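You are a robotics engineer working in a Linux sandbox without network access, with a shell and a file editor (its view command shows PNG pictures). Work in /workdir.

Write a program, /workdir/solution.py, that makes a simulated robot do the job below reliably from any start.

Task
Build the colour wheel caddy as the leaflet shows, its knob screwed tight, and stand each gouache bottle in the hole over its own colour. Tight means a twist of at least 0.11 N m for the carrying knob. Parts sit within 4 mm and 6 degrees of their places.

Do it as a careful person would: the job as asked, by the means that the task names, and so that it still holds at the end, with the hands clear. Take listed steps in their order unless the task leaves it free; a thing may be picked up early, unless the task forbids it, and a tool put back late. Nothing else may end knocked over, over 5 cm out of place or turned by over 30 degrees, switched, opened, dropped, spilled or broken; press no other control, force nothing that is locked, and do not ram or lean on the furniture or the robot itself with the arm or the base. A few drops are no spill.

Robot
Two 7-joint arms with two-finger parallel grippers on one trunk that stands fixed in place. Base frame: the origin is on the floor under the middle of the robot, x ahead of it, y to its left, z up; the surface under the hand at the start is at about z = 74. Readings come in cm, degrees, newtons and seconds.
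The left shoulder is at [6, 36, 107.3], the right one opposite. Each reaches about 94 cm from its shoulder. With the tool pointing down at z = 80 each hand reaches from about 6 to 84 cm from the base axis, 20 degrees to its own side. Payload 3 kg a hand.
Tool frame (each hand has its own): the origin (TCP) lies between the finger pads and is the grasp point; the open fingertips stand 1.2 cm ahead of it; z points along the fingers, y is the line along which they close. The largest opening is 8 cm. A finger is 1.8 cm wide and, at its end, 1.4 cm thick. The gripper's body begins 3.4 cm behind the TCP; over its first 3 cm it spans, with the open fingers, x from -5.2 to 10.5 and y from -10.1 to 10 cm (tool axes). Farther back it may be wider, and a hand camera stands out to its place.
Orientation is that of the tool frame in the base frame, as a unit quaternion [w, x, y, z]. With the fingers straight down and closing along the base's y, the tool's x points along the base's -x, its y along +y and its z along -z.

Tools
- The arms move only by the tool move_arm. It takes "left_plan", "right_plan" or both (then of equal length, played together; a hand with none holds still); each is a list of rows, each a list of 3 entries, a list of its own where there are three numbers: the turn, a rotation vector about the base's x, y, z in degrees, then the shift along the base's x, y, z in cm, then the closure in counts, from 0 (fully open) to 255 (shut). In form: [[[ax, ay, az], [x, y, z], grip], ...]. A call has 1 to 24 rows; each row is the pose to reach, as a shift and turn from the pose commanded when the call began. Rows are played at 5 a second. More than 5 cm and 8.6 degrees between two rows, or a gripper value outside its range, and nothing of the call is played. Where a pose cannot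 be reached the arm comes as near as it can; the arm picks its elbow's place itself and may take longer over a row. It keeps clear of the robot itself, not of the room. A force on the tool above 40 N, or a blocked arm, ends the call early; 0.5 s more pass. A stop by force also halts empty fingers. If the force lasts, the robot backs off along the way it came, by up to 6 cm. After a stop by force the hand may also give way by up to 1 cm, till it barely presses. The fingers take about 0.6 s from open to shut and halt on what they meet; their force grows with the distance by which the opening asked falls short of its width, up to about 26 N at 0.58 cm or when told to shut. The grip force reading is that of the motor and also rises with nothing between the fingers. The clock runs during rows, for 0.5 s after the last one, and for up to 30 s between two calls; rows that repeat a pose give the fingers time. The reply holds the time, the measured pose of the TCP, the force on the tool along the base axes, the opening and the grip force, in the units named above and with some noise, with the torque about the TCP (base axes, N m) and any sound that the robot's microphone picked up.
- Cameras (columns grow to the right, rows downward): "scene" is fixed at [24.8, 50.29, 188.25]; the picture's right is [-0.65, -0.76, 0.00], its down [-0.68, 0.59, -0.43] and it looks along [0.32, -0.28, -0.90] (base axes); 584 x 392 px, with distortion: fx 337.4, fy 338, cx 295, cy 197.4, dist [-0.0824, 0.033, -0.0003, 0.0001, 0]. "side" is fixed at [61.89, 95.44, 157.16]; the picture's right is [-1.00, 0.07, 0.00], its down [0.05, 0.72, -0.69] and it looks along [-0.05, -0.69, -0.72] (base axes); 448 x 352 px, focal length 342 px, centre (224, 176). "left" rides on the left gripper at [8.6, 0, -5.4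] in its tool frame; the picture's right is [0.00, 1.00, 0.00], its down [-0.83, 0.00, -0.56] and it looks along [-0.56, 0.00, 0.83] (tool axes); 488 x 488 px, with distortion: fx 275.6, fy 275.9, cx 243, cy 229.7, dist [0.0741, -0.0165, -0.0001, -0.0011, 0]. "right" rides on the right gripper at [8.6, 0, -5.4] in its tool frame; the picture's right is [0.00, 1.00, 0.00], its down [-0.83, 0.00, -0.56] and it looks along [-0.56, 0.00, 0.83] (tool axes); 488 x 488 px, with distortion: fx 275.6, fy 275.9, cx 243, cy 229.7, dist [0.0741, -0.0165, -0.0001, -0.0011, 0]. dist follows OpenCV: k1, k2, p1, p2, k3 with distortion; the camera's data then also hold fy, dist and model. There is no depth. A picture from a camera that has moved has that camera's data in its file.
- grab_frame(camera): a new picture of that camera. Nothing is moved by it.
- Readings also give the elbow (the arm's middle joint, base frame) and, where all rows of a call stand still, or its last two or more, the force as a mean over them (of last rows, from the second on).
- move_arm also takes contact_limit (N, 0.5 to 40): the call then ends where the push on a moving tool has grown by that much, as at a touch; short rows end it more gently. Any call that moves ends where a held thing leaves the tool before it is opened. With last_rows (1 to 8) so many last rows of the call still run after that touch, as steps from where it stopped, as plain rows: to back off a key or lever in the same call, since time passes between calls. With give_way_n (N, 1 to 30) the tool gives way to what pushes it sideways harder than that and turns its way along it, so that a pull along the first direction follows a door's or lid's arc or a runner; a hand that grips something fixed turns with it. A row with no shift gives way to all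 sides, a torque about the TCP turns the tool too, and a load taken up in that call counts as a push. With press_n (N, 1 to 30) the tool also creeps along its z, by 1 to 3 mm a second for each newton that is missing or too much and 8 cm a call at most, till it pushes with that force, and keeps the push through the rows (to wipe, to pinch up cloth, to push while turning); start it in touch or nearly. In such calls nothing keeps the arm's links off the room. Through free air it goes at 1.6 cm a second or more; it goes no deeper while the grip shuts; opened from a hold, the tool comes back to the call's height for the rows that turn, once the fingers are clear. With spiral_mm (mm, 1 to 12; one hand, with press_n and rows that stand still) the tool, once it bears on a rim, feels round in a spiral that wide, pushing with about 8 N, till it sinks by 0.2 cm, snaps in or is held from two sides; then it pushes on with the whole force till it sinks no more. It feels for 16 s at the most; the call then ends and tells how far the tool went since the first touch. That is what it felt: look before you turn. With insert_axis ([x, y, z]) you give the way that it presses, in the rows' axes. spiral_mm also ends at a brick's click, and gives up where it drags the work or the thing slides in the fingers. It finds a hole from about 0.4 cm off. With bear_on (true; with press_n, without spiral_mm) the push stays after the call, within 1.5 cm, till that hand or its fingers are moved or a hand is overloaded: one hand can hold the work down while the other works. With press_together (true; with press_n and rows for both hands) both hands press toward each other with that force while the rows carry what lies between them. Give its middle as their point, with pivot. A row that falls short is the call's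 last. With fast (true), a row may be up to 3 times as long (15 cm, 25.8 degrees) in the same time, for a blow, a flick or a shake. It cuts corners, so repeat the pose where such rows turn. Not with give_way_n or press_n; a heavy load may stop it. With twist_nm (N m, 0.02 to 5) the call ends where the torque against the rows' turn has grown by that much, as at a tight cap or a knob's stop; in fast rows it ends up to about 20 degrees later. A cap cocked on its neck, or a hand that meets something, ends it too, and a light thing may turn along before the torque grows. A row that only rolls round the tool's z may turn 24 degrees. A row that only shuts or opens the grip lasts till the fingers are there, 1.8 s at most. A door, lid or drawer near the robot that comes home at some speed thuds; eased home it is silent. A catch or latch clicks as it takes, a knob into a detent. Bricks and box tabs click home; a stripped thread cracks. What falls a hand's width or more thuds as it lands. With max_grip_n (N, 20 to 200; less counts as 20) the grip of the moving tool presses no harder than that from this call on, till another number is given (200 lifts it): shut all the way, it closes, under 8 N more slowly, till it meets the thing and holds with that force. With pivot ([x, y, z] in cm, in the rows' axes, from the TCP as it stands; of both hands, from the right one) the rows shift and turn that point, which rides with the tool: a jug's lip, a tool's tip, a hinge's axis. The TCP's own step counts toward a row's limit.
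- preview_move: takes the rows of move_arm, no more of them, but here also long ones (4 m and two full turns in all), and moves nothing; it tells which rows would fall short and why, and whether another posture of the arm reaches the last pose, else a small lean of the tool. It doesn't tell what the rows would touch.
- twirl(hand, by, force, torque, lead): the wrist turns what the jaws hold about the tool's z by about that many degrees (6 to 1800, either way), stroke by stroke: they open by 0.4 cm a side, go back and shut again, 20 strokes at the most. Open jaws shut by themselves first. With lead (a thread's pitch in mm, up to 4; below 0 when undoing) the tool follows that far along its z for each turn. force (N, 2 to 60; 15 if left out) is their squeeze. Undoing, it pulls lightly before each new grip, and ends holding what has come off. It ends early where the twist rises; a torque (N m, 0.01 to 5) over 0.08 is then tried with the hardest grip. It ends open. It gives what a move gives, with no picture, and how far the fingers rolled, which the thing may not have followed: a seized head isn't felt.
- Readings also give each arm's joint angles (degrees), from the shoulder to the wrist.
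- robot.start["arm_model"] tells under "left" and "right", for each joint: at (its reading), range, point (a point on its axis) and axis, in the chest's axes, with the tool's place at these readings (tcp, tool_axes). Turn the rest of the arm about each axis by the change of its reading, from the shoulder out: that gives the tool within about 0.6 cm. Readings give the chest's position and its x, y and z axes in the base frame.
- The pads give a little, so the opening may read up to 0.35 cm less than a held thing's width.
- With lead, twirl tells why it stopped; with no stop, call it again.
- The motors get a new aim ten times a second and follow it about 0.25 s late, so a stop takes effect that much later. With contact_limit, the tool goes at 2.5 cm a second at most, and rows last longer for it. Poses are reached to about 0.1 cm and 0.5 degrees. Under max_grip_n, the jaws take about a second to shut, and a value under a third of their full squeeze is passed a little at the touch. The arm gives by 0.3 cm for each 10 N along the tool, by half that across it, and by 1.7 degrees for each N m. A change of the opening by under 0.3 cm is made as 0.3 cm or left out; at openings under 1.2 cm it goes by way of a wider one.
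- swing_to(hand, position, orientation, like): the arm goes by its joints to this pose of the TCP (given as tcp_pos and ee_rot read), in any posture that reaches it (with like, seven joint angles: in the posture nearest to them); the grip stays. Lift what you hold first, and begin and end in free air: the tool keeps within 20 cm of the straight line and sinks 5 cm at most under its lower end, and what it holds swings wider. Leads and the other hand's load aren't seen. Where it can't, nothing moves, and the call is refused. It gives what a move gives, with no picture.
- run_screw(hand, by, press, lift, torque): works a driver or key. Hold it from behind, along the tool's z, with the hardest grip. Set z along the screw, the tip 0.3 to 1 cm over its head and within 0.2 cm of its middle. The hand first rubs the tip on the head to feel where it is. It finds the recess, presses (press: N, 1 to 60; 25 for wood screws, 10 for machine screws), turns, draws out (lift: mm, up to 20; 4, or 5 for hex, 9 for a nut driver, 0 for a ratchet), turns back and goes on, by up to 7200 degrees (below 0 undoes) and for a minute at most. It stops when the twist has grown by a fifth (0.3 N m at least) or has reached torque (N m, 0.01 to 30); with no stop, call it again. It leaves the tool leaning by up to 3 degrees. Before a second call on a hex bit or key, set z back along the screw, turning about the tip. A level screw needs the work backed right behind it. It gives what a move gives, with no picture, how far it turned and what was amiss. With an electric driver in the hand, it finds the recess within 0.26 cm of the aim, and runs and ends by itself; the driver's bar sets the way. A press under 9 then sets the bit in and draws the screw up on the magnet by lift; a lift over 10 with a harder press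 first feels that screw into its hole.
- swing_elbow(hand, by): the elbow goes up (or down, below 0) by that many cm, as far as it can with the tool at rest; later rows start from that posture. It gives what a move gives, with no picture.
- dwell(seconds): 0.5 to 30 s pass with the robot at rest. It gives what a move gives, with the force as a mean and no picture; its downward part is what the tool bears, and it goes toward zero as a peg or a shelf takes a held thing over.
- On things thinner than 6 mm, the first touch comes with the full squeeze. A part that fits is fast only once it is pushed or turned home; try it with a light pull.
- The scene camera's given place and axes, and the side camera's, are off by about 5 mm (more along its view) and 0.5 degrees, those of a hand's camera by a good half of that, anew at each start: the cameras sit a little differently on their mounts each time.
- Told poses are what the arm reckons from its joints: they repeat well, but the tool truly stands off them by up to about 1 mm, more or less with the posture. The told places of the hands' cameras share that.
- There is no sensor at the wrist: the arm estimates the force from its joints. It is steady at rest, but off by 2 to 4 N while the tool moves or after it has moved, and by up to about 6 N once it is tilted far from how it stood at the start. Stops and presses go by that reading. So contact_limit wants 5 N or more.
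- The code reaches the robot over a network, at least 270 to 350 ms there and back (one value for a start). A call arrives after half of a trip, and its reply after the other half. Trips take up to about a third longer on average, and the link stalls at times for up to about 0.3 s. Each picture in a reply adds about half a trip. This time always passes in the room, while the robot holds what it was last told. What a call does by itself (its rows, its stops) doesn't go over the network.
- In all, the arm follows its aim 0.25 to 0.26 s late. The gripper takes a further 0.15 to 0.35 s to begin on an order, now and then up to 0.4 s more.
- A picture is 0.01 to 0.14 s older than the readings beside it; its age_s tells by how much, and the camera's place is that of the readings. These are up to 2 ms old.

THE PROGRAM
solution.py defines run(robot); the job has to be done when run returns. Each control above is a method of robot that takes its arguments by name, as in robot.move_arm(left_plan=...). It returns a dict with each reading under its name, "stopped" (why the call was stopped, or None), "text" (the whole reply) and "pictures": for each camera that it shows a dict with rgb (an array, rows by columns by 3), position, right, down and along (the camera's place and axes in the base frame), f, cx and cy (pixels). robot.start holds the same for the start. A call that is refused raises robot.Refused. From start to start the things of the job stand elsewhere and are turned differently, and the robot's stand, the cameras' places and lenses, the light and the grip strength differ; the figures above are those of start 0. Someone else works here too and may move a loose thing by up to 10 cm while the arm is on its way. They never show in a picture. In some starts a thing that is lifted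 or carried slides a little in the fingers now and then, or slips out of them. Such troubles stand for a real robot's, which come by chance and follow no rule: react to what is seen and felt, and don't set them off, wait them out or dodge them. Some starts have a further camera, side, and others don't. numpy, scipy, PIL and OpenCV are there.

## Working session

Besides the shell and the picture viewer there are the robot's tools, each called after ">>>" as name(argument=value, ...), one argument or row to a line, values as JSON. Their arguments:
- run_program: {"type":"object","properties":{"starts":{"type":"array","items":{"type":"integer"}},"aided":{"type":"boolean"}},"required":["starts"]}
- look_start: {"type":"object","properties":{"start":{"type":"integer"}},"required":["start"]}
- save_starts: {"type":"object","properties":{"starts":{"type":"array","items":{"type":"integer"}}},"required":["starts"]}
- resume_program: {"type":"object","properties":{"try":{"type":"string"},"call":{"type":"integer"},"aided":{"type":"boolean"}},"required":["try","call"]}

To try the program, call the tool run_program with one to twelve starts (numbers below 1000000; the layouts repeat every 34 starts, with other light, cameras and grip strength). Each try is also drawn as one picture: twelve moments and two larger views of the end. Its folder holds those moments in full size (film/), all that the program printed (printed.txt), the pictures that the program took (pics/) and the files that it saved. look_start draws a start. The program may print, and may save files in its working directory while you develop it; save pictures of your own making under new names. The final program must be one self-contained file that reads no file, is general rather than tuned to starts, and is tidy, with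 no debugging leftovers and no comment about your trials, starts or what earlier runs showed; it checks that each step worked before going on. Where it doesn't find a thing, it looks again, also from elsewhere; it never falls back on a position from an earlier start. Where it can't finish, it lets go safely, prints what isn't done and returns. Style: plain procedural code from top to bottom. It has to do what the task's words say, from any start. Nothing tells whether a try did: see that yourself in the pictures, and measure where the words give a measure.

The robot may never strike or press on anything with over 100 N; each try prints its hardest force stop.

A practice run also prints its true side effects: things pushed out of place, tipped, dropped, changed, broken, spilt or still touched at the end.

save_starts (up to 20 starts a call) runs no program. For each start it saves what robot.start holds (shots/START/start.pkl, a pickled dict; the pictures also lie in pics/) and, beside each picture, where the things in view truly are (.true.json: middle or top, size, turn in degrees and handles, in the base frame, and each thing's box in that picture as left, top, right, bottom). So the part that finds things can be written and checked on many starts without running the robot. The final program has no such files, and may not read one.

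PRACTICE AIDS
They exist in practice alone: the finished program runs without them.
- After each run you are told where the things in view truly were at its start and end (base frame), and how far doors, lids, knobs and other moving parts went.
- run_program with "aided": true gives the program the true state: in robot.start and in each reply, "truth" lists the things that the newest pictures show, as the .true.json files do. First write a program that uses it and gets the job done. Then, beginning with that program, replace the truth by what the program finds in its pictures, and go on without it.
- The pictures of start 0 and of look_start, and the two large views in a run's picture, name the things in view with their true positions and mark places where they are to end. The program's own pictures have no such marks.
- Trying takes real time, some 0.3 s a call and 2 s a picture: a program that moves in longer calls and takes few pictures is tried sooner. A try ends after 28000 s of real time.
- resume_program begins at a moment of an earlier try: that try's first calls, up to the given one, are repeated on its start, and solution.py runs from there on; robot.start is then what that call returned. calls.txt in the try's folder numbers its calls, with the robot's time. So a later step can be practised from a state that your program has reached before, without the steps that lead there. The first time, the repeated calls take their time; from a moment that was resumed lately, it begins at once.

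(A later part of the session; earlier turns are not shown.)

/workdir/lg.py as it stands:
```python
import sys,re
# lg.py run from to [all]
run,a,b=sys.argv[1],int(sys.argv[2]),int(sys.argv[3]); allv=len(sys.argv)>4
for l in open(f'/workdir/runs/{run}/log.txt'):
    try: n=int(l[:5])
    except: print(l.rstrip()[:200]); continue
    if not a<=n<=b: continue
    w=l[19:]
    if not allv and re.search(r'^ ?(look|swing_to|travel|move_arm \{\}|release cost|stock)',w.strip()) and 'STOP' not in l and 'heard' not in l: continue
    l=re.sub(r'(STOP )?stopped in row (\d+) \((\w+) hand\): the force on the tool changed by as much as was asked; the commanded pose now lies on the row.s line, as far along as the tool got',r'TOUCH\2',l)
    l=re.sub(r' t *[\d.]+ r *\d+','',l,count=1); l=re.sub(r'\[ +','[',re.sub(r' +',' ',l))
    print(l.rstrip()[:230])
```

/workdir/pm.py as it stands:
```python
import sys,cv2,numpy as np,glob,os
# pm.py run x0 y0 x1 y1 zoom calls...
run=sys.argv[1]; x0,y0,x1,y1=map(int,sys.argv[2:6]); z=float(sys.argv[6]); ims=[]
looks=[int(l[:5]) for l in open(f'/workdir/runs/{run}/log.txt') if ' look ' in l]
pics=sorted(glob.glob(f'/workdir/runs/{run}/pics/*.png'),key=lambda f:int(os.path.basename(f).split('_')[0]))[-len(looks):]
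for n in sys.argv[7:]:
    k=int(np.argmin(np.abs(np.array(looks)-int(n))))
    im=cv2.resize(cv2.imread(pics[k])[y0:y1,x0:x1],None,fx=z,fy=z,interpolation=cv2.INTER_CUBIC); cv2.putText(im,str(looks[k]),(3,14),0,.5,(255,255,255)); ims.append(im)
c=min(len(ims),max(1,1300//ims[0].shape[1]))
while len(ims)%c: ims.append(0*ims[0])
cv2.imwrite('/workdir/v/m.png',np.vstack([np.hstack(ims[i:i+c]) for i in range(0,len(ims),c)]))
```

```bash
cd /workdir && python3 lg.py 053_start236 415 460 all | cut -c1-230 | grep -v "stock bottle\|follow bottle" | head -40; python3 pm.py 053_start236 0 0 488 488 0.85 413 415 418 420 422 && echo ok
```

```text
 415 look right
 415 base [-0.01 0.01 -0.04] -0.02 score 0.97 385 TRUE[colour e[-0.04 -0.04 0.02] tilt 0.0/0]
 415 seated? pillar 4 [-0.01 -0.02 -0.01] tilt 0.5 score 0.88 104 TRUE[spacer e[-0.04 -0.02 0.02] tilt 0.5/180]
 415 CHECKPOINT ['pillar 4']
 416 move_arm {} r [69.87, -1.14, 91.7] F [-1.29, -0.5, -2.42] w 8.0
 416 travel right [67.48 0.99 97.43] level 13.5 detour 0 room 2.8 q [31. 35. 0. 82. -0. 63. 61.]
 417 swing_to {'hand': 'right'} r [67.51, 1.03, 97.41] F [-0.6, 0.1, -0.1] w 8.0
 418 look right
 418 travel right [67.36 1.2 97.43] level 13.5 detour 0 room 2.8 q [31. 35. 0. 82. -0. 63. -59.]
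 419 swing_to {'hand': 'right'} r [67.35, 1.2, 97.45] F [-1.8, -0.9, 2.5] w 8.0
 420 look right
 420 travel right [67.24 0.99 97.43] level 13.5 detour 0 room 2.8 q [31. 35. 0. 82. -0. 63. -179.]
 421 swing_to {'hand': 'right'} r [67.2, 0.95, 97.42] F [-0.7, 1.1, -0.3] w 8.0
 422 look right
 422 base [0.05 -0.01 -0.01] 0.01 score 0.96 728 TRUE[colour e[0.01 -0.04 0. ] tilt 0.0/0]
 422 seated? pillar 2 [0.21 0.24 0.02] tilt 6.8 score 0.39 160 TRUE[spacer e[-4.78 4.56 0.03] tilt 6.8/180]
 422 NOT SEATED pillar 2
 422 seated? pillar 3 [0.35 -0.77 -0.22] tilt 15.3 score 0.35 151 TRUE[spacer e[-4.3 -1.11 -0.2 ] tilt 15.3/180]
 422 NOT SEATED pillar 3
 422 seated? pillar 1 [-0.06 0.61 -0.08] tilt 7.2 score 0.38 154 TRUE[spacer e[-0.39 5.27 -0.06] tilt 7.2/180]
 422 NOT SEATED pillar 1
 422 seated? pillar 4 [-0.03 -0.01 -0.03] tilt 0.3 score 0.81 151 TRUE[spacer e[-0.02 -0.01 -0.01] tilt 0.3/180]
 422 CHECKPOINT ['pillar 4']
 422 travel right [30. -38. 134.] level 13.5 detour 0 room 2.8 q [-5. -49. -0. 120. -0. 109. -5.]
 423 swing_to {'hand': 'right'}
 423 travel left [45.41 4.99 102.83] level 13.5 detour 0 room 2.8 q [38. -2. 0. 127. 1. 60. 12.]
 424 swing_to {'hand': 'left'} l [45.37, 4.93, 102.83] F [-0.3, 1.6, 2.6] w 7.95
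 425 look left
 425 travel left [63.33 6.71 102.83] level 13.5 detour 0 room 2.8 q [27. 22. 0. 94. 0. 69. 2.]
 426 swing_to {'hand': 'left'} l [63.37, 6.76, 102.83] F [0.1, 1.3, 0.9] w 7.95
 427 look left
 427 travel left [78.63 25.26 102.83] level 13.5 detour 0 room 2.8 q [9. 42. -0. 62. -1. 81. -16.]
 428 swing_to {'hand': 'left'} l [78.6, 25.18, 102.85] F [1.3, 1.2, 0.6] w 7.95
 429 look left
 429 travel left [61.71 23.64 102.83] level 13.5 detour 0 room 2.8 q [13. 9. -0. 113. -1. 63. -12.]
 430 swing_to {'hand': 'left'} l [61.77, 23.65, 102.79] F [0.8, 1.5, 0.0] w 7.95
 431 look left
 431 travel left [43.79 21.91 102.83] level 13.5 detour 0 room 2.8 q [21. -19. -0. 145. -0. 59. -4.]
 432 swing_to {'hand': 'left'} l [43.76, 21.95, 102.8] F [0.3, 1.4, -0.1] w 7.95
 433 look left
ok
```

View /workdir/v/m.png

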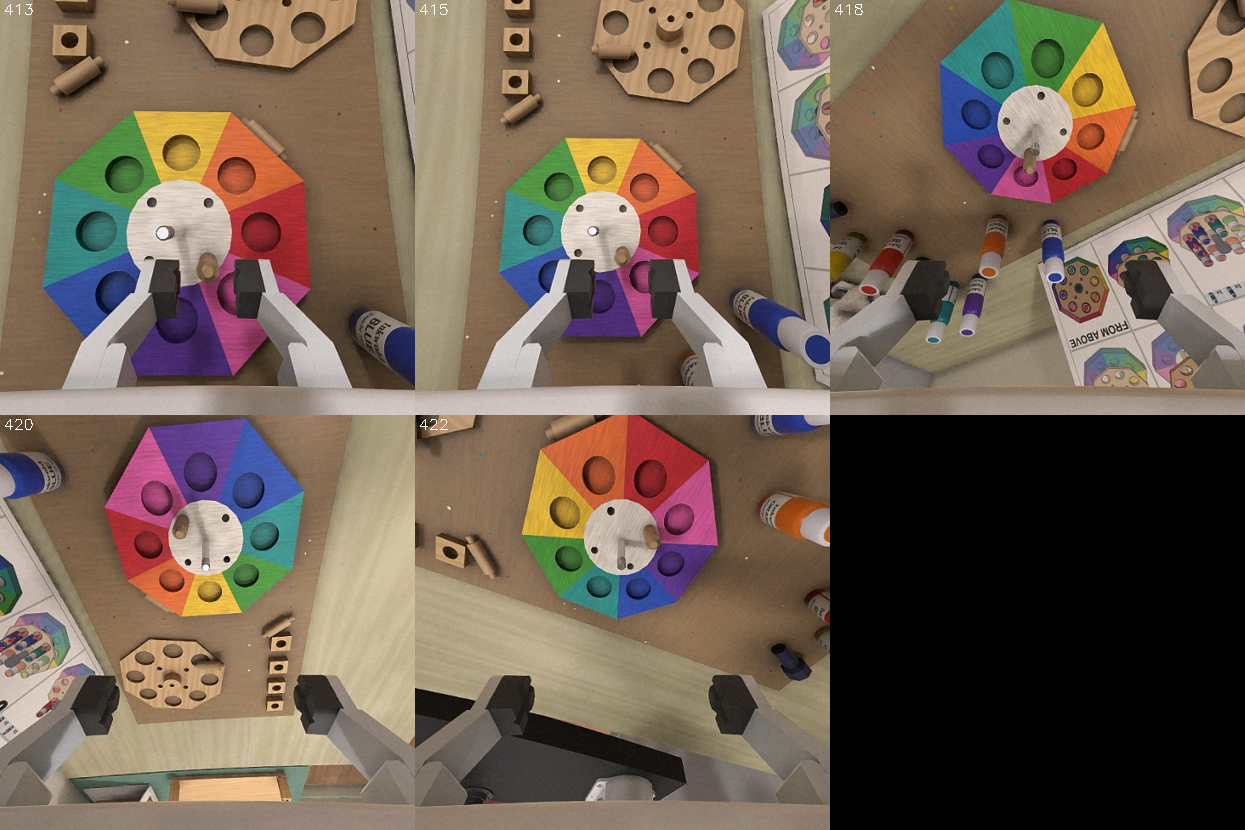

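```bash
cd /workdir && python3 pm.py 053_start236 0 0 488 488 0.85 387 391 393 395 398 402 && grep -E "^ *(39[2-8]) " runs/053_start236/log.txt | cut -c1-250 | grep -i "heard\|sound" ; grep -n -i "heard\|thud" runs/053_start236/log.txt | cut -c1-200 | head
```

```text
(no output)
```

View /workdir/v/m.png

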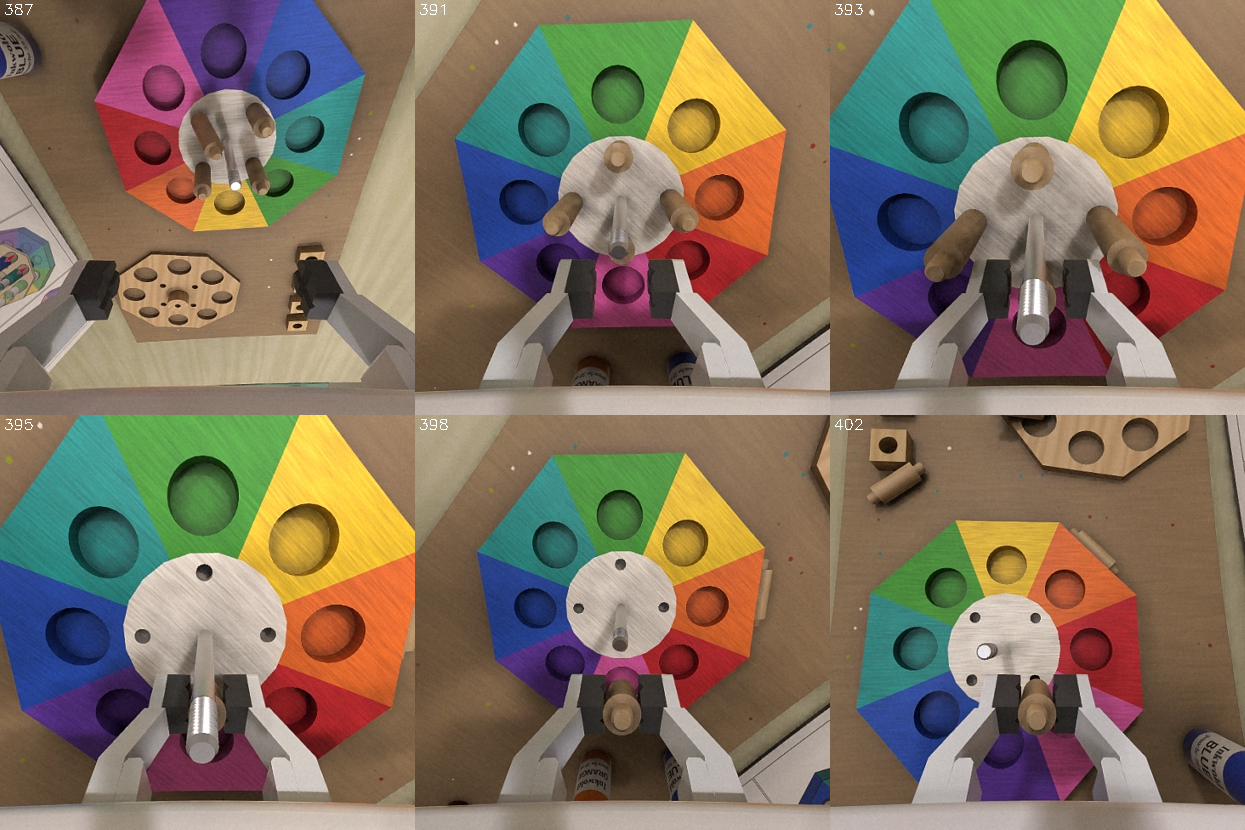

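```bash
cd /workdir && python3 lg.py 053_start236 448 900 all | grep -E "pillar|CHECK" | cut -c1-250 | grep -v "hold pillar" | head -60; cat t22.py
```

```text
 452 seated? pillar 1 [0.67 -0.66 -0.18] tilt 21.8 score 0.32 452 TRUE[spacer e[0.34 3.99 -0.16] tilt 21.8/180]
 452 seated? pillar 2 [1.01 -0.1 -0.16] tilt 22.1 score 0.32 450 TRUE[spacer e[-3.98 4.21 -0.14] tilt 22.1/180]
 452 seated? pillar 3 [-1.08 -0.02 -0.21] tilt 20.7 score 0.36 405 TRUE[spacer e[-5.73 -0.36 -0.19] tilt 20.7/180]
 452 pillar scores [(([74., 10.]), 91, (0.73)), (([57., 14.]), 91, (0.65)), (([69., 8.]), 93, (0.56)), (([54., 33.]), 0, (0.4)), (([53., 27.]), 0, (0.38)), (([68., 0.]), 0, (0.37)), (([55., 23.]), 0, (0.34))]
 452 stock pillar None 0 [56.57 14.48 75.2 ] tilt 91 score 0.65 TRUE[spacer e[-0.03 -0.02 0. ] tilt 90.6/90]
 452 CHECKPOINT ['pillar 4']
 458 follow pillar None [56.59 14.49 75.12] moved [0.02 0.01 -0.08] tilt 89.8 score 0.82 TRUE[spacer e[-0.01 -0.01 -0.08] tilt 89.8/90]
 458 PLAN pillar None [56.59 14.49 75.16] tilt 90 left ((4.6, -48, (0.8941724510173009), 2.0), (0)) cost 20.1 None [41.27 0. 74.56] 90.0
 462 follow pillar None [56.57 14.45 75.11] moved [-0.02 -0.04 -0.04] tilt 89.2 score 0.86 TRUE[spacer e[-0.03 -0.05 -0.09] tilt 89.2/90]
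 464 follow pillar None [56.56 14.43 75.12] moved [-0.01 -0.02 -0.04] tilt 88.9 score 0.76 TRUE[spacer e[-0.04 -0.07 -0.08] tilt 88.9/90]
 484 follow pillar None [43.97 0.02 74.57] moved [-0.03 0.02 0.01] tilt 90.5 score 0.56 TRUE[spacer e[0.07 0.02 -0.03] tilt 90.5/90]
 484 CHECKPOINT ['pillar 4']
 492 follow pillar None [43.94 0.05 74.59] moved [-0.04 0.03 0.04] tilt 90.8 score 0.63 TRUE[spacer e[0.04 0.05 -0.01] tilt 90.8/90]
 492 PLAN pillar None [43.94 0.05 74.56] tilt 90 left ((4.6, 75, (0.7654955267632052), 2.0), (180)) cost 12.8 None [44. 6. 73.83] 0.0
 495 follow pillar None [43.95 0.05 74.62] moved [0.01 0. 0.06] tilt 90.4 score 0.72 TRUE[spacer e[0.05 0.05 0.02] tilt 90.4/90]
 497 follow pillar None [43.92 0.04 74.64] moved [-0.03 -0.01 0.09] tilt 89.9 score 0.74 TRUE[spacer e[0.02 0.04 0.04] tilt 89.9/90]
 517 follow pillar None [44.08 5.86 76.52] moved [0.08 -0.14 -0.04] tilt 0.0 score 0.79 TRUE[spacer e[-0.02 -0.04 -0.08] tilt 0.0/0]
 517 CHECKPOINT ['pillar 4']
 517 PLAN pillar None [44.08 5.86 76.52] tilt 0 left ((4.5, 30, 0, 1.8), (315)) cost 1.3 pillar 2 [64.91 3.21 75.79] 0.0
 522 follow pillar None [44.1 5.86 76.47] moved [0.03 -0. -0.05] tilt 0.0 score 0.66 TRUE[spacer e[0. -0.04 -0.13] tilt 0.0/0]
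 524 follow pillar None [44.09 5.86 76.54] moved [-0.01 -0. 0.07] tilt 0.0 score 0.68 TRUE[spacer e[-0.01 -0.04 -0.06] tilt 0.0/0]
 548 seated? pillar 2 [-0. 0.03 -0.01] tilt 0.4 score 0.81 104 TRUE[spacer e[-0.01 0.04 0.08] tilt 0.4/0]
 548 CHECKPOINT ['pillar 2']
 586 seated? pillar 1 [0.79 0.02 -0.13] tilt 14.4 score 0.34 243 TRUE[spacer e[0.44 4.68 -0.04] tilt 14.4/180]
 586 seated? pillar 3 [0.77 0.09 -0.11] tilt 14.2 score 0.35 266 TRUE[spacer e[-3.89 -0.25 -0.02] tilt 14.2/180]
 586 pillar scores [(([74., 10.]), 90, (0.74)), (([69., 7.]), 90, (0.51)), (([73., 5.]), 88, (0.43)), (([63., 3.]), 0, (0.41)), (([56., 18.]), 0, (0.36)), (([71., 6.]), 0, (0.34)), (([54., 33.]), 0, (0.32))]
 586 stock pillar None 0 [62.99 3.3 79.43] tilt 0 score 0.41 TRUE[spacer e[-1.91 0.1 0.93] tilt 0.0/0]
 586 CHECKPOINT ['pillar 2']
 592 follow pillar None [63.05 3.32 79.87] moved [0.06 0.02 0.44] tilt 0.0 score 0.31 TRUE[spacer e[-1.85 0.12 1.37] tilt 0.0/0]
 592 pillar scores [(([53., 36.]), 88, (0.46)), (([57., 23.]), 0, (0.43)), (([54., 28.]), 0, (0.35)), (([57., 17.]), 0, (0.33)), (([57., 27.]), 0, (0.33)), (([58., 20.]), 0, (0.3)), (([52., 24.]), 89, (0.27))]
 592 stock pillar None 0 [52.55 36.21 74.93] tilt 88 score 0.46 TRUE[spacer e[-3.15 -4.29 -1.67] tilt 87.5/1]
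 592 stock pillar None 0 [56.56 22.85 77.08] tilt 0 score 0.43 TRUE[spacer e[-1.64 2.75 -0.12] tilt 0.0/1]
 592 CHECKPOINT ['pillar 2']
 599 follow pillar None [56.55 22.33 77.23] moved [-0. -0.52 0.15] tilt 0.0 score 0.19 TRUE[spacer e[-1.65 2.23 0.03] tilt 0.0/1]
 599 follow pillar None [52.49 39.18 75.02] moved [-0.05 2.96 0.08] tilt 86.2 score 0.22 TRUE[spacer e[-3.21 -1.32 -1.58] tilt 86.2/1]
 599 pillar scores [(([65., 22.]), 0, (0.37)), (([55., 28.]), 0, (0.37)), (([55., 19.]), 0, (0.29)), (([55., 32.]), 0, (0.18)), (([68., 15.]), 0, (0.17)), (([55., 25.]), 0, (0.16)), (([51., 33.]), 87, (0.15))]
 599 CHECKPOINT ['pillar 2']
 639 seated? pillar 1 [-0.51 0.94 -0.3 ] tilt 20.9 score 0.30 354 TRUE[spacer e[4.15 1.3 -0.21] tilt 20.9/0]
 639 seated? pillar 3 [-0.99 -0.17 -0.36] tilt 20.3 score 0.36 290 TRUE[spacer e[-0.65 -4.81 -0.27] tilt 20.3/0]
 639 pillar scores [(([74., 10.]), 90, (0.76)), (([63., 3.]), 0, (0.41)), (([55., 28.]), 0, (0.4)), (([66., 5.]), 0, (0.35)), (([54., 24.]), 0, (0.33)), (([54., 33.]), 0, (0.31)), (([68., 10.]), 95, (0.31))]
 639 stock pillar None 0 [54.62 28.2 75.32] tilt 0 score 0.40 TRUE[spacer e[-3.78 -5.9 -1.88] tilt 0.0/1]
 639 CHECKPOINT ['pillar 2']
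 646 follow pillar None [54.66 28.17 75.55] moved [0.04 -0.03 0.22] tilt 0.0 score 0.30 TRUE[spacer e[-3.74 -5.93 -1.65] tilt 0.0/1]
 646 pillar scores [(([64., 29.]), 89, (0.24)), (([55., 26.]), 0, (0.22)), (([55., 19.]), 0, (0.21)), (([56., 33.]), 0, (0.2)), (([54., 23.]), 0, (0.17)), (([65., 32.]), 0, (0.17)), (([51., 34.]), 90, (0.14))]
 646 CHECKPOINT ['pillar 2']
 675 seated? pillar 1 [0.53 -0.48 -0.07] tilt 13.0 score 0.32 446 TRUE[spacer e[0.19 4.18 0.01] tilt 13.0/180]
 675 seated? pillar 3 [0.56 0.95 -0.34] tilt 21.3 score 0.35 336 TRUE[spacer e[0.91 -3.7 -0.26] tilt 21.3/0]
 675 pillar scores [(([74., 10.]), 91, (0.72)), (([64., 4.]), 0, (0.43)), (([54., 33.]), 0, (0.4)), (([53., 27.]), 0, (0.39)), (([67., 2.]), 0, (0.37)), (([71., 9.]), 96, (0.35)), (([55., 23.]), 0, (0.34))]
 675 stock pillar None 0 [54.13 33.46 77.62] tilt 0 score 0.40 TRUE[spacer e[-4.27 -0.64 0.42] tilt 0.0/1]
 675 stock pillar None 0 [53.46 27.28 77.53] tilt 0 score 0.39 TRUE[spacer e[-4.94 -6.82 0.33] tilt 0.0/1]
 675 CHECKPOINT ['pillar 2']
 682 follow pillar None [54.15 33.49 77.45] moved [0.02 0.03 -0.17] tilt 0.0 score 0.32 TRUE[spacer e[-4.25 -0.61 0.25] tilt 0.0/1]
 682 follow pillar None [53.63 27.26 77.53] moved [0.17 -0.02 -0.01] tilt 0.0 score 0.16 TRUE[spacer e[-4.77 -6.84 0.33] tilt 0.0/1]
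 682 pillar scores [(([54., 33.]), 0, (0.2)), (([56., 29.]), 0, (0.2)), (([56., 24.]), 0, (0.2)), (([54., 23.]), 0, (0.2)), (([54., 36.]), 0, (0.13)), (([57., 31.]), 91, (0.13)), (([54., 26.]), 0, (0.12))]
 682 CHECKPOINT ['pillar 2']
 719 seated? pillar 1 [0.27 -0.04 0.58] tilt 1.4 score 0.34 263 TRUE[spacer e[-0.08 4.63 0.67] tilt 1.4/180]
 719 seated? pillar 3 [0.85 -0.59 -0.25] tilt 22.1 score 0.36 292 TRUE[spacer e[-3.81 -0.93 -0.16] tilt 22.1/180]
 719 pillar scores [(([74., 10.]), 91, (0.77)), (([69., 9.]), 89, (0.47)), (([73., 4.]), 87, (0.47)), (([63., 4.]), 0, (0.39)), (([56., 18.]), 0, (0.35)), (([54., 33.]), 0, (0.32)), (([69., 4.]), 0, (0.3))]
 719 CHECKPOINT ['pillar 2']
 760 seated? pillar 1 [0.16 1.05 -0.41] tilt 21.5 score 0.32 363 TRUE[spacer e[4.81 1.41 -0.33] tilt 21.5/0]
from off import *
import off
def carry_out(thing,plan): print('PLAN',thing['kind'],thing.get('slot'),middle(thing),tilt(thing).round(),plan['hand'],plan['hold'],'%.1f'%plan['cost'],plan['goal'].get('slot'),plan['goal']['c'],tilt(plan['goal']).round())
def roll_aside(thing,plan): print('ROLL',thing['kind'],middle(thing),plan['shift'],plan['cost'])
off.carry_out=carry_out; off.roll_aside=roll_aside; off.inspect=lambda t:True; off.search=lambda:print('search')
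for c in sys.argv[1:]:
    ck(c); t0=time.time()
    done=next(k for k,s in enumerate(STEPS) if not set(s)<=set(state['built']))
    advance([s for s in STEPS[done] if s not in state['built']]); print('%.0f s'%(time.time()-t0))
```

```bash
cd /workdir && cat src/c_find.py
```

```text
# ---------------------------------------------------------------- plan views

def plan_view(view, z, cells):
    """A picture as it falls on the level z within a window of the grid, and the trust in each cell."""
    points = GRID[cells][2::5, 2::5] + z * UP
    size = GRID[cells].shape[1::-1]
    uv = cv2.resize(project(view, points).astype(np.float32), size)
    steep = cv2.resize(np.maximum(unit(camera(view)[0] - points)[..., 2], 0).astype(np.float32), size)
    shown = cv2.erode(sample(open_part(view), uv), np.ones((3, 3))) > 0.99
    return sample(view["image"], uv), shown * steep ** 3


def window(centre, reach):
    lo = np.clip((centre[:2] - reach - GRID[0, 0, :2]) / CELL, 0, np.array(GRID.shape[:2]) - 10).astype(int) // 5 * 5
    hi = np.minimum(lo + int(2 * reach / CELL) // 5 * 5, np.array(GRID.shape[:2]) // 5 * 5)
    return slice(lo[0], hi[0]), slice(lo[1], hi[1])


def view_window(view):
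    origin, axes = camera(view)
    return window(origin + 10 * unit(flat(axes[2])), 36)


def fuse(views, z, feature):
    """The mean over the views of a feature of their plan views at the level z."""
    total, trust = None, np.full(GRID.shape[:2], 0.05, np.float32)
    for view in views:
        cells = view_window(view)
        image, weight = plan_view(view, z, cells)
        value = feature(image, view)
        if total is None:
            total = np.zeros(GRID.shape[:2] + value.shape[2:], value.dtype)
        total[cells] += (value.T * weight.T).T
        trust[cells] += weight
    return (total.T / trust.T).T


def edges(image, view=None):
    """Edge strength from 0 to 1, with twice the angle of the edge's normal as its phase."""
    image = cv2.GaussianBlur(image, (0, 0), 0.6)
    g = (cv2.Sobel(image, -1, 0, 1) + 1j * cv2.Sobel(image, -1, 1, 0)) / 8
    square = g[..., 0] ** 2 + g[..., 1] ** 2 + g[..., 2] ** 2
    return (square / (np.abs(square) + 50)).astype(np.complex64)


def blur(field, width):
    if np.iscomplexobj(field):
        return blur(field.real, width) + 1j * blur(field.imag, width)
    return cv2.GaussianBlur(field, (0, 0), width / CELL)


def hue_of(rgb, hand):
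    """Hue, saturation and value, with the camera's colour cast taken out."""
    balanced = (rgb / state["white"][hand]).astype(np.float32)
    return np.moveaxis(cv2.cvtColor(balanced.reshape(len(rgb), -1, 3), cv2.COLOR_RGB2HSV).reshape(rgb.shape), -1, 0)


def ramp(x, lo, hi):
    return np.clip((x - lo) / (hi - lo), 0, 1)


def likeness(rgb, hand, paint):
    """From 0 to 1, how much pixels look like a paint, the white of a label or the knob's navy."""
    hue, saturation, value = hue_of(rgb, hand)
    if paint == "white":
        return ramp(saturation, 0.4, 0.25)
    if paint == "wood":
        return ramp(np.abs(wrap(hue - 34)), 24, 16) * ramp(saturation, 0.18, 0.28) * ramp(saturation, 0.9, 0.8)
    if paint == "navy":
        bluish = ramp(value, 0.55, 0.4) * ramp(np.abs(wrap(hue - 245)), 75, 45) * ramp(saturation, 0.66, 0.56)
        return np.maximum(bluish, ramp(value, 0.36, 0.28) * ramp(saturation, 0.33, 0.23))
    off = np.abs(wrap(hue - HUE[paint]))
    if HUE[paint] < 60:
        return ramp(off, 18, 10) * ramp(saturation + 0.1 * (paint == "red"), 0.58, 0.72)
    return ramp(off, 28, 16) * ramp(saturation, 0.3, 0.45)


def respond(field, points, weights):
    """At each cell, the weighted sum of a field over offsets; complex fields match by phase."""
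    cells = np.round(points[:, :2] / CELL).astype(int)
    half = np.abs(cells).max()
    kernel = np.zeros((2 * half + 1, 2 * half + 1), np.complex64)
    np.add.at(kernel, tuple((cells + half).T), weights)
    parts = [(field.real, kernel.real)] + [(field.imag, kernel.imag)] * np.iscomplexobj(field)
    return sum(cv2.filter2D(np.float32(f), -1, np.float32(k), borderType=cv2.BORDER_CONSTANT) for f, k in parts)


def edge_response(field, points, tangents):
    return respond(field, points, -np.exp(2j * np.radians(heading(tangents))) / len(points))


def paint_field(views, z, paint):
    return fuse(views, z, lambda image, view: np.float32(likeness(image, view["hand"], paint)))


def ring_response(views, floor, height, radii):
    """How well rings of these radii show at a height over the floor."""
    points, tangents = (np.concatenate(p) for p in zip(*(circle([0, 0, 0], r * state["scale"], 32) for r in radii)))
    return sum((floor == z) * edge_response(fuse(views, z + height * state["scale"], edges), points, tangents)
               for z in np.unique(floor[np.isfinite(floor)]))


def patch(x0, x1, y0, y1):
    return np.array([(x, y, 0) for x in np.arange(x0, x1, CELL) for y in np.arange(y0, y1, CELL)])


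def peaks(response, yaws, count, apart, floor=0.0):
    """The best places of a response over some yaws, as (value, place on the floor, yaw)."""
    best, best_yaw = np.full(GRID.shape[:2], -9.0), np.zeros(GRID.shape[:2])
    for yaw in yaws:
        value = response(turn([0, 0, yaw]))
        best_yaw[value > best] = yaw
        best = np.maximum(best, value)
    floor = np.broadcast_to(floor, best.shape)
    best, found = np.where(np.isfinite(floor), best, -9.0), []
    while len(found) < count and best.max() > -9:
        i, j = np.unravel_index(best.argmax(), best.shape)
        found.append((best[i, j], GRID[i, j] + floor[i, j] * UP, best_yaw[i, j]))
        cv2.circle(best, (int(j), int(i)), int(apart / CELL), -9.0, -1)
    return found


def nearest_views(views, point, count):
    views = [v for v in views if sees(v, point + polar(2, np.arange(4) * 90.0)).sum() > 1]
    return sorted(views, key=lambda v: norm(camera(v)[0] - point))[:count]


def best_fit(seeds, views, *how, **more):
    return max((fit(seed, views, *how, **more) for seed in seeds), key=lambda t: t["score"])


def seen_colours(views, points, solids=()):
    """For each view its hand and the colours of those points that it shows."""
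    return [(v["hand"], sample(v["image"], project(v, points))[sees(v, points, solids)]) for v in views]


def mean_likeness(colours, paint):
    values = [likeness(rgb, hand, paint) for hand, rgb in colours if len(rgb)]
    return np.concatenate(values).mean() if values else 0.0


# ---------------------------------------------------------------- finding the base and the furniture

def find_base(views):
    def wheel_phase(image, view):
        hue, saturation, _ = hue_of(image, view["hand"])
        sector = np.interp(hue, [*HUE.values(), HUE["red"] + 360], np.arange(9), left=0)
        return (ramp(saturation, 0.25, 0.5) * np.exp(2j * np.pi * sector / 8)).astype(np.complex64)

    z = state["desk"] + BOARD_THICK + BASE_THICK
    field, ring = fuse(views, z, wheel_phase), patch(-10, 10, -10, 10)
    ring = ring[(norm(ring) > 4.5) & (norm(ring) < 10)]
    phase = np.exp(1j * np.radians(heading(ring))) / len(ring)
    _, place, yaw = peaks(lambda R: respond(field, ring @ R.T, phase), np.arange(0, 360, 9), 1, 1)[0]
    views = nearest_views(views, place + z * UP, 6)
    if not views:
        return None
    seeds = [make("base", place + z * UP, turn([0, 0, yaw + more])) for more in (-12, 0, 12)]
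    base = best_fit(seeds, views, 2, [0, 0, 10], (14, 10, 6, 4, 3))
    spots = [seen_colours(views, point_on(base, polar(9.4, 45 * k + np.array([-10.0, 0, 10])))) for k in range(8)]
    match = [np.mean([mean_likeness(spots[(k + n) % 8], paint) for k, paint in enumerate(HUE)]) for n in range(8)]
    return dict(base, R=turn([0, 0, 45 * np.argmax(match)]) @ base["R"]) if max(match) > 0.5 else None


def calibrate(hand, views, base, first):
    """Find the mount of a hand's camera, its colour cast and, the first time, the common scale from pictures of the base."""
    seeds = [base] + [dict(base, c=base["c"] + shift) for shift in polar(1.8, np.arange(6) * 60.0)]
    sights = [(view, best_fit(seeds, [view], 2, 5, (20, 14, 10, 6, 4, 3, 2, 1.5, 1.5))) for view in views]
    sights = [(view, in_tool(t, camera(view)[0], view["R"])) for view, t in sights if t["seen"] > 200 and t["score"] > 0.65]
    spread = np.r_[np.full(6, 0.4), 0.1, np.full(3, 3.0), 0.2, 0.2, 9]

    def misses(x):
        """x holds the mount's shift and turn, the scale's growth, and the base's shift and turn."""
        mount, growth, axes = turn(x[3:6]), 1 + first * x[6], turn(x[10:]) @ base["R"]
        places = [v["P"] + v["R"] @ (CAMERA_AT + x[:3] + growth * mount @ t["c"]) - base["c"] - x[7:10] for v, t in sights]
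        turns = [turn_vector(v["R"] @ mount @ t["R"] @ axes.T) for v, t in sights]
        return np.r_[np.ravel(places) / 0.04, np.ravel(turns) / 0.1, x / spread]

    best = least_squares(misses, np.zeros(13))
    if len(sights) < 4 or np.abs(best.fun).max() > 10:
        raise RuntimeError("the base could not be measured")
    state["eye"][hand], state["calibrated"][hand] = best.x[:6], True
    state["scale"] *= 1 + first * best.x[6]
    base = dict(base, c=base["c"] + best.x[7:10], R=turn(best.x[12] * UP) @ base["R"])
    note("calibrated", hand, base["c"], "score %.2f" % np.abs(best.fun).max(), len(sights), state["eye"][hand], state["scale"], truth_error(base))  #D
    disc = seen_colours(views, point_on(base, polar(2, np.arange(16) * 22.5)))
    state["white"][hand] = np.percentile(np.concatenate([rgb for _, rgb in disc]), 65, axis=0)
    return base


def find_board(views, field):
    """The board shows by four edges that end at its corners, and by the row of holders on it."""
    points, tangents = outline("board", 100 * UP)
    beyond, along = np.r_[points - 8 * tangents, points + 8 * tangents], np.r_[tangents, tangents]
    outside, scale = (np.abs(beyond[:, :2]) > np.add(BOARD_HALF, 1)).any(1), state["scale"]
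    holders = HOLDERS_AT + patch(-HOLDERS_HALF[0], HOLDERS_HALF[0], -HOLDERS_HALF[1], HOLDERS_HALF[1])

    def response(R):
        return (edge_response(field, scale * points @ R.T, tangents @ R.T)
                - 0.6 * edge_response(field, scale * beyond[outside] @ R.T, along[outside] @ R.T)
                + 0.6 * respond(np.abs(field), scale * holders @ R.T, 1 / len(holders)))

    floor = np.where(norm(flat(GRID - state["base"]["c"])) < 30, state["desk"] + BOARD_THICK, np.inf)
    _, place, yaw = peaks(response, np.arange(-16, 16.1, 0.8), 1, 1, floor)[0]
    return fit(make("board", place, turn([0, 0, yaw])), views, [1, 1, 0], [0, 0, 1], (6, 4, 3))


def find_furniture(views):
    """The board, the leaflet behind it, and the ends of the desk as seen from the board."""
    field = fuse(views, state["desk"] + BOARD_THICK / 2, edges)
    wide = blur(field, 0.3)
    board = state["board"] = find_board(views, wide)
    R, behind = board["R"], (GRID - board["c"]) @ board["R"][:, 0] > state["scale"] * BOARD_HALF[0] + 0.8
    foot, ends = line([0, -LEAFLET_HALF, 0], [0, LEAFLET_HALF, 0], 100), patch(-0.2, 0.3, -27, 27)
    ends, face = ends[np.abs(ends[:, 1]) > LEAFLET_HALF + 0.5], patch(0, 6, -LEAFLET_HALF, LEAFLET_HALF)
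    response = (edge_response(wide, foot[0] @ R.T, foot[1] @ R.T) - 0.5 * respond(np.abs(wide), ends @ R.T, 1 / len(ends))
                + respond(np.abs(wide), face @ R.T, 1 / len(face)) - respond(np.abs(wide), -face @ R.T, 0.3 / len(face)))
    _, place, _ = peaks(lambda R: response, [0], 1, 1, np.where(behind, state["desk"], np.inf))[0]
    leaflet = make("leaflet", place, R @ turn([0, LEAFLET_LEAN, 0]))
    state["leaflet"] = fit(leaflet, views, [1, 2, 0], [0, 3, 1], (12, 8, 4, 2))
    across = np.float32((-field * np.exp(-2j * np.radians(heading(R[:, 0])))).real)
    offsets, ends = np.arange(BOARD_HALF[1] + 8, 75, 0.25), []
    for side in (-1, 1):
        lines = board["c"] + np.arange(-35, 15)[:, None, None] * R[:, 0] + side * offsets[:, None] * R[:, 1]
        strength = np.percentile(on_grid(cv2.dilate(across, np.ones((3, 3))), lines), 45, axis=0)
        ends.append(side * offsets[np.argmax(np.r_[strength[:-1], 1] > 0.4)])
    state["desk ends"] = ends


def on_grid(field, points):
    return sample(field, (points[..., :2] - GRID[0, 0, :2])[..., ::-1] / CELL)


def ground(points):
    """The height of the desk or the board under some points."""
    local = np.abs((points - state["board"]["c"]) @ state["board"]["R"])
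    return state["desk"] + BOARD_THICK * (local[..., :2] < state["scale"] * np.array(BOARD_HALF)).all(-1)


def leaflet_distance(points):
    leaflet = state["leaflet"]
    half = np.array([10, LEAFLET_HALF, LEAFLET_TALL / 2 + 3])
    return box_distance(points, leaflet["c"] + leaflet["R"] @ [10, 0, LEAFLET_TALL / 2 - 3], leaflet["R"], half)


def holder_distance(points):
    return box_distance(points, point_on(state["board"], HOLDERS_AT), state["board"]["R"], state["scale"] * HOLDERS_HALF)


def desk_floor(points=GRID):
    """The height of the desk or the board at some points; a floor is infinite where nothing can lie."""
    ahead, across, _ = np.moveaxis((points - state["board"]["c"]) @ state["board"]["R"], -1, 0)
    inside = (ahead > -DESK_FRONT) & (across > state["desk ends"][0] + 1) & (across < state["desk ends"][1] - 1)
    return np.where(inside & (leaflet_distance(flat(points) + (state["desk"] + 1) * UP) > 0.6), ground(points), np.inf)


def free_floor(floor, things, gap):
    """What the known things leave free of a floor."""
    points, free = GRID[::2, ::2], np.ones(GRID[::2, ::2].shape[:2], np.uint8)
    for foot, axis, height, radius, _ in solids_of(things):
        level = (foot + axis * height / 2)[2]
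        if level > floor.min():
            free &= cylinder_distance(points + level * UP, foot, axis, height, radius) > gap
    return np.where(cv2.resize(free, GRID.shape[1::-1], interpolation=cv2.INTER_NEAREST), floor, np.inf)


def find_cloth(views, things):
    """A rough height map of the crumpled grey shirt with its green print."""
    def crumpled(image, view):
        e, grey = edges(image), ramp(hue_of(image, view["hand"])[1], 0.24, 0.14)
        return np.float32((blur(np.abs(e), 1) - np.abs(blur(e, 1))) * np.maximum(grey, likeness(image, view["hand"], "green")))

    field = blur(fuse(views, state["desk"] + 2.5, crumpled), 0.4) * np.isfinite(free_floor(desk_floor(), things, 0.3))
    disc = cv2.getStructuringElement(cv2.MORPH_ELLIPSE, (13, 13))
    mask = cv2.morphologyEx(np.uint8(field > max(0.42 * blur(field, 3).max(), 0.04)), cv2.MORPH_OPEN, disc)
    count, labels, stats, _ = cv2.connectedComponentsWithStats(mask)
    heap = np.zeros_like(mask)
    if count > 1 and stats[1:, cv2.CC_STAT_AREA].max() * CELL ** 2 > 40:
        cells = np.argwhere(labels == 1 + stats[1:, cv2.CC_STAT_AREA].argmax())[:, ::-1]
        cv2.fillConvexPoly(heap, cv2.convexHull(np.int32(cells)), 1)
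    state["cloth"] = np.float32(state["desk"] + np.minimum(1.2 * CELL * cv2.distanceTransform(heap, cv2.DIST_L2, 5), 10))


# ---------------------------------------------------------------- finding the loose things

def refine(seed, views, things, slack=0.6):
    """Fit a loose thing from a seed; one that stands upright keeps standing, and the knob stays on the ground."""
    views = nearest_views(views, middle(seed), 6)
    if not views:
        return dict(seed, score=0.0, seen=0)
    twist = 8 if abs(seed["R"][2, 2]) < 0.999 else [1, 1, 5] if seed["kind"] == "plate" else 0
    reach = slack * views[0]["f"][0] / norm(camera(views[0])[0] - middle(seed))
    reaches = [r for r in (reach, 0.7 * reach, 0.45 * reach, 0.25 * reach) if r > 2.5] + [2.5, 2, 2]
    gap = seed["c"][2] - ground(seed["c"])
    if seed["kind"] == "knob" and tilt(seed) < 1 and abs(gap) < 0.35:
        seed, slack = dict(seed, c=seed["c"] - gap * UP), [slack, slack, 0]
    return fit(seed, views, slack, twist, reaches, solids_of(things))


def polish(thing, views, things):
    """Refit a thing from seeds around it for as long as that betters the fit."""
    while thing["score"] < 0.68:
        along, centre = thing["R"][:, 2], middle(thing)
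        if 30 < tilt(thing) < 150:
            nudges = [(0.9 * unit(flat(along)), 0), (0.5 * unit(np.cross(UP, along)), 0), (0, 13)]
        else:
            nudges = [(0.4 * thing["R"][:, 0], 0), (0.4 * thing["R"][:, 1], 0), (0.6 * along, 0)]
        seeds = [dict(thing, c=centre + k * shift + turn(k * yaw * UP) @ (thing["c"] - centre), R=turn(k * yaw * UP) @ thing["R"])
                 for shift, yaw in nudges for k in (-1, 1)]
        best = max((refine(seed, views, things, 0.45) for seed in seeds), key=lambda t: t["score"])
        if best["score"] < thing["score"] + 0.04:
            break
        thing = best
    return thing


def side_colours(thing, views, things, lo, hi):
    """The colours on the near side of a round thing between two heights along its axis."""
    found = []
    for view in nearest_views(views, middle(thing), 6):
        eye = (camera(view)[0] - thing["c"]) @ thing["R"]
        radius = max(r for a, b, r in STACK[thing["kind"]] if a <= lo < b)
        local = (polar(radius, heading(eye) + np.array([-40.0, -20, 20, 40])) + np.linspace(lo, hi, 4)[:, None, None] * UP).reshape(-1, 3)
        found += seen_colours([view], point_on(thing, local[faces(thing["kind"], local, eye)]), solids_of(things))
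    return found


def plate_match(C, R, views):
    """How well the outline of the plate's top lies on edges, for a batch of poses."""
    (points, tangents), total = outline("plate", 100 * UP), 0
    for view in views:
        field = blur(edges(view["image"]), 2 * CELL) * open_part(view)
        uv, ahead = (project(view, placed(C, R, state["scale"] * p)) for p in (points, points + 0.01 * tangents))
        phase = (unit(ahead - uv) @ [1j, 1]) ** 2
        total -= (sample(field.real, uv) * phase.real + sample(field.imag, uv) * phase.imag).mean(1)
    return total


def leaning_plates(views, floor):
    """Likely poses of a plate that has fallen onto something, found from the top of its boss."""
    levels, responses = floor.min() + np.arange(2.8, 14, 0.6), []
    for z in levels:
        field = blur(fuse(views, z, edges), 0.1)
        rings = [edge_response(field, *circle([0, 0, 0], radius * state["scale"], 32)) for radius in (1.59, 0.433)]
        responses.append(np.sqrt(np.prod(np.maximum(rings, 0), axis=0)) * blur(paint_field(views, z, "wood"), 1) ** 2)
    tops = peaks(lambda R: np.max(responses, axis=0), [0], 10, 1.5, np.where(np.isfinite(floor), levels[np.argmax(responses, axis=0)], np.inf))
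    leans = 25 * patch(-2.4, 2.5, -2.4, 2.5)
    R = np.concatenate([turn(leans[norm(leans) < 61]) @ turn([0, 0, yaw]) for yaw in range(0, 45, 5)])
    for _, top, _ in tops:
        C = top - BOSS * state["scale"] * R[:, :, 2]
        best = np.argmax(plate_match(C, R, nearest_views(views, top, 4)))
        yield make("plate", C[best], R[best])


def level_plates(views, floor):
    field = fuse(views, floor.min() + BOARD_THICK + PLATE_THICK, edges)
    points, tangents = outline("plate", 100 * UP)
    spots = peaks(lambda R: edge_response(field, state["scale"] * points @ R.T, tangents @ R.T), np.arange(0, 90, 3), 3, 5, floor)
    return [make("plate", place + PLATE_THICK * UP, turn([0, 0, yaw])) for _, place, yaw in spots]


def find_plate(views, things):
    for seeds in (level_plates(views, free_floor(desk_floor(), things, 5)), leaning_plates(views, desk_floor())):
        plates = [refine(dict(seed, R=seed["R"] @ turn([0, 0, more])), views, things) for seed in seeds for more in (0, 45)]
        note("plates", [(p["c"].round(1), round(tilt(p)), round(p["score"], 2), p["seen"]) for p in plates])  #D
        plates = sorted((plate for plate in plates if plate["score"] > 0.55 and plate["seen"] > 200), key=lambda t: -t["score"])
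        if plates:
            break
    return plates[:1]


def find_standing_bottles(views, things, floor):
    response, found = ring_response(views, floor, length("bottle"), (1.27, 0.89)), []
    for value, place, _ in peaks(lambda R: response, [0], 14, 2.5, free_floor(floor, things, 1)):
        bottle = refine(make("bottle", place), views, things + found, 0.4)
        cap = mean_likeness(side_colours(bottle, views, things + found, 8.3, 9.5), "white")
        if value > 0.25 and bottle["score"] > 0.5 and cap > 0.5 and abs(bottle["c"][2] - place[2]) < 0.9:
            found.append(bottle)
    return found


def find_lying_bottle(views, things, floor, paint):
    field, scale = paint_field(views, floor.min() + 2.6, paint), state["scale"]
    zones = [(patch(-4.9, -3.9, -1.2, 1.3), 1), (patch(-0.6, 2.2, -1.2, 1.3), 0.7), (patch(-3.5, -1.2, -1, 1.1), -0.7),
             (patch(-6.6, -5.8, -1.2, 1.3), -0.5), (patch(-5, 2, 2.2, 2.8), -0.4), (patch(-5, 2, -2.7, -2.1), -0.4)]
    points = scale * np.concatenate([p for p, _ in zones])
    weights = np.concatenate([np.full(len(p), w / len(p)) for p, w in zones])
    best = dict(merit=0)
    for value, place, yaw in peaks(lambda R: respond(field, points @ R.T, weights), np.arange(0, 360, 12), 4, 3, free_floor(floor, things, 0.5)):
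        if value < 0.25:
            break
        seeds = [lying("bottle", place + (1.58 * scale + 5 * np.sin(np.radians(rise))) * UP, yaw + more, rise)
                 for more, rise in ((0, 0), (-15, 5), (15, 5), (0, 14))]
        for bottle in (refine(seed, views, things, 0.9) for seed in seeds):
            foot = mean_likeness(side_colours(bottle, views, things, 0.3, 0.9), paint)
            label = mean_likeness(side_colours(bottle, views, things, 1.4, 3.6), "white")
            body = mean_likeness(side_colours(bottle, views, things, 4.6, 6.8), paint)
            merit = bottle["score"] * foot * min(label / 0.6, 1) * (1 + body)
            if merit > best["merit"]:
                best = dict(bottle, merit=merit)
    return [polish(best, views, things)] if best["merit"] > 0.25 else []


def find_knob(views, things, floor):
    def merit(knob):
        return knob["score"] * mean_likeness(side_colours(knob, views, things, 0.4, 2) + side_colours(knob, views, things, 4.3, 5.8), "navy")

    scale, seeds, free = state["scale"], [], free_floor(floor, things, 0.5)
    for height in (2.2, 5.5):
        field = paint_field(views, floor.min() + height, "navy")
        for value, foot, _ in peaks(lambda R: blur(field, 1.2) - 2 * blur(field, 4.5), [0], 3, 5, free):
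            if value > 0.15 and height < 3:
                seeds += [lying("knob", foot + 1.5 * scale * UP - polar(1.1, yaw), yaw, 10) for yaw in np.arange(0, 360, 20.0)]
            elif value > 0.15:
                seeds += [make("knob", foot), make("knob", foot + length("knob") * scale * UP, turn([180, 0, 0]))]
    fits = sorted((refine(seed, views, things, 0.9) for seed in seeds), key=merit)
    fits = sorted((polish(knob, views, things) for knob in fits[-3:]), key=merit)
    note("knob merits", [(middle(k).round(1), round(tilt(k)), round(merit(k), 2)) for k in fits[-1:]])  #D
    return [knob for knob in fits[-1:] if merit(knob) > 0.35]


def find_pillars(views, things, floor):
    """Whatever looks like a pillar, standing or lying, the likeliest first."""
    scale, level, free = state["scale"], floor.min(), free_floor(floor, things, 0.7)
    sides, trust = np.zeros((2,) + GRID.shape[:2], np.float32), np.full(GRID.shape[:2], 0.1)
    for view in views:
        cells = view_window(view)
        points = GRID[cells] + (level + 3) * UP
        across = np.cross(UP, unit(flat(points - camera(view)[0])))
        slices = [plan_view(view, level + z, cells) for z in (1.9, 2.7, 3.5, 4.3)]
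        weight = np.min([w for _, w in slices], axis=0)
        strength = np.zeros(GRID.shape[:2], np.float32)
        strength[cells] = (np.mean([edges(image) for image, _ in slices], axis=0) * np.exp(-2j * np.radians(heading(across)))).real
        for k, side in enumerate((-1, 1)):
            sides[k][cells] += weight * on_grid(strength, points + side * 0.75 * scale * across)
        trust[cells] += weight
    wood = [blur(paint_field(views, level + z, "wood"), 0.4) for z in (4.9, 1.2)]
    cues = [sides.mean(0) / trust, ring_response(views, floor, 4.8, [0.75]), ring_response(views, floor, 5.6, [0.33])]
    standing = np.cbrt(np.prod(np.maximum(cues, 0), axis=0)) * wood[0]
    seeds = [make("pillar", place) for _, place, _ in peaks(lambda R: standing, [0], 18, 0.8, free)]
    holders = holder_distance(GRID + state["board"]["c"][2] * UP)
    bare = np.where(holders > 0, free_floor(floor, things, 0.3), np.inf)
    field = sum(fuse(views, z + 0.75 * scale, edges) * (bare == z) for z in np.unique(floor[np.isfinite(floor)]))
    flanks = [line([-1.9, y, 0], [1.9, y, 0], 16) for y in (-0.78, 0.78)]
    beyond, onward = (np.concatenate(p) for p in zip(*(line([3.6 * k, y, 0], [5.6 * k, y, 0], 8) for k in (-1, 1) for y in (-0.7, 0.7))))

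    def lies(R):
        both = np.minimum(*(edge_response(field, scale * points @ R.T, tangents @ R.T) for points, tangents in flanks))
        return (both - np.maximum(edge_response(field, beyond @ R.T, onward @ R.T), 0)) * wood[1]

    spots = peaks(lies, np.arange(0, 180, 10), 14, 0.9, np.where(holders > 0.3, free, np.inf))
    seeds += [lying("pillar", place + 0.75 * scale * UP, yaw) for _, place, yaw in spots]
    fits, found = sorted((refine(seed, views, things, 0.4) for seed in seeds), key=lambda t: -t["score"]), []
    for pillar in sorted((polish(t, views, things) if t["score"] > 0.2 else t for t in fits), key=lambda t: -t["score"]):
        if pillar["seen"] > 60 and all(norm(middle(pillar) - middle(other)) > 2.5 for other in found):
            found.append(pillar)
    return found


def bottle_hue(bottle, views, things):
    """The hue of a bottle's paint, from its painted bands and, where it stands, the dot on its cap."""
    colours = side_colours(bottle, views, things, 0.3, 0.9) + side_colours(bottle, views, things, 4.6, 6.8)
    if tilt(bottle) < 30:
        colours += seen_colours(nearest_views(views, middle(bottle), 6), point_on(bottle, circle([0, 0, 10], 0.4, 12)[0]), solids_of(things))
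    hue, saturation, _ = np.concatenate([hue_of(rgb, hand) for hand, rgb in colours if len(rgb)] + [np.zeros((3, 1))], axis=1)
    weight = ramp(saturation, 0.35, 0.55) + 1e-6
    centre = max(np.arange(0, 360, 4), key=lambda h: weight[np.abs(wrap(hue - h)) < 12].sum())
    off = wrap(hue - centre)
    return centre + np.average(off, weights=weight * (np.abs(off) < 16) + 1e-9)
```

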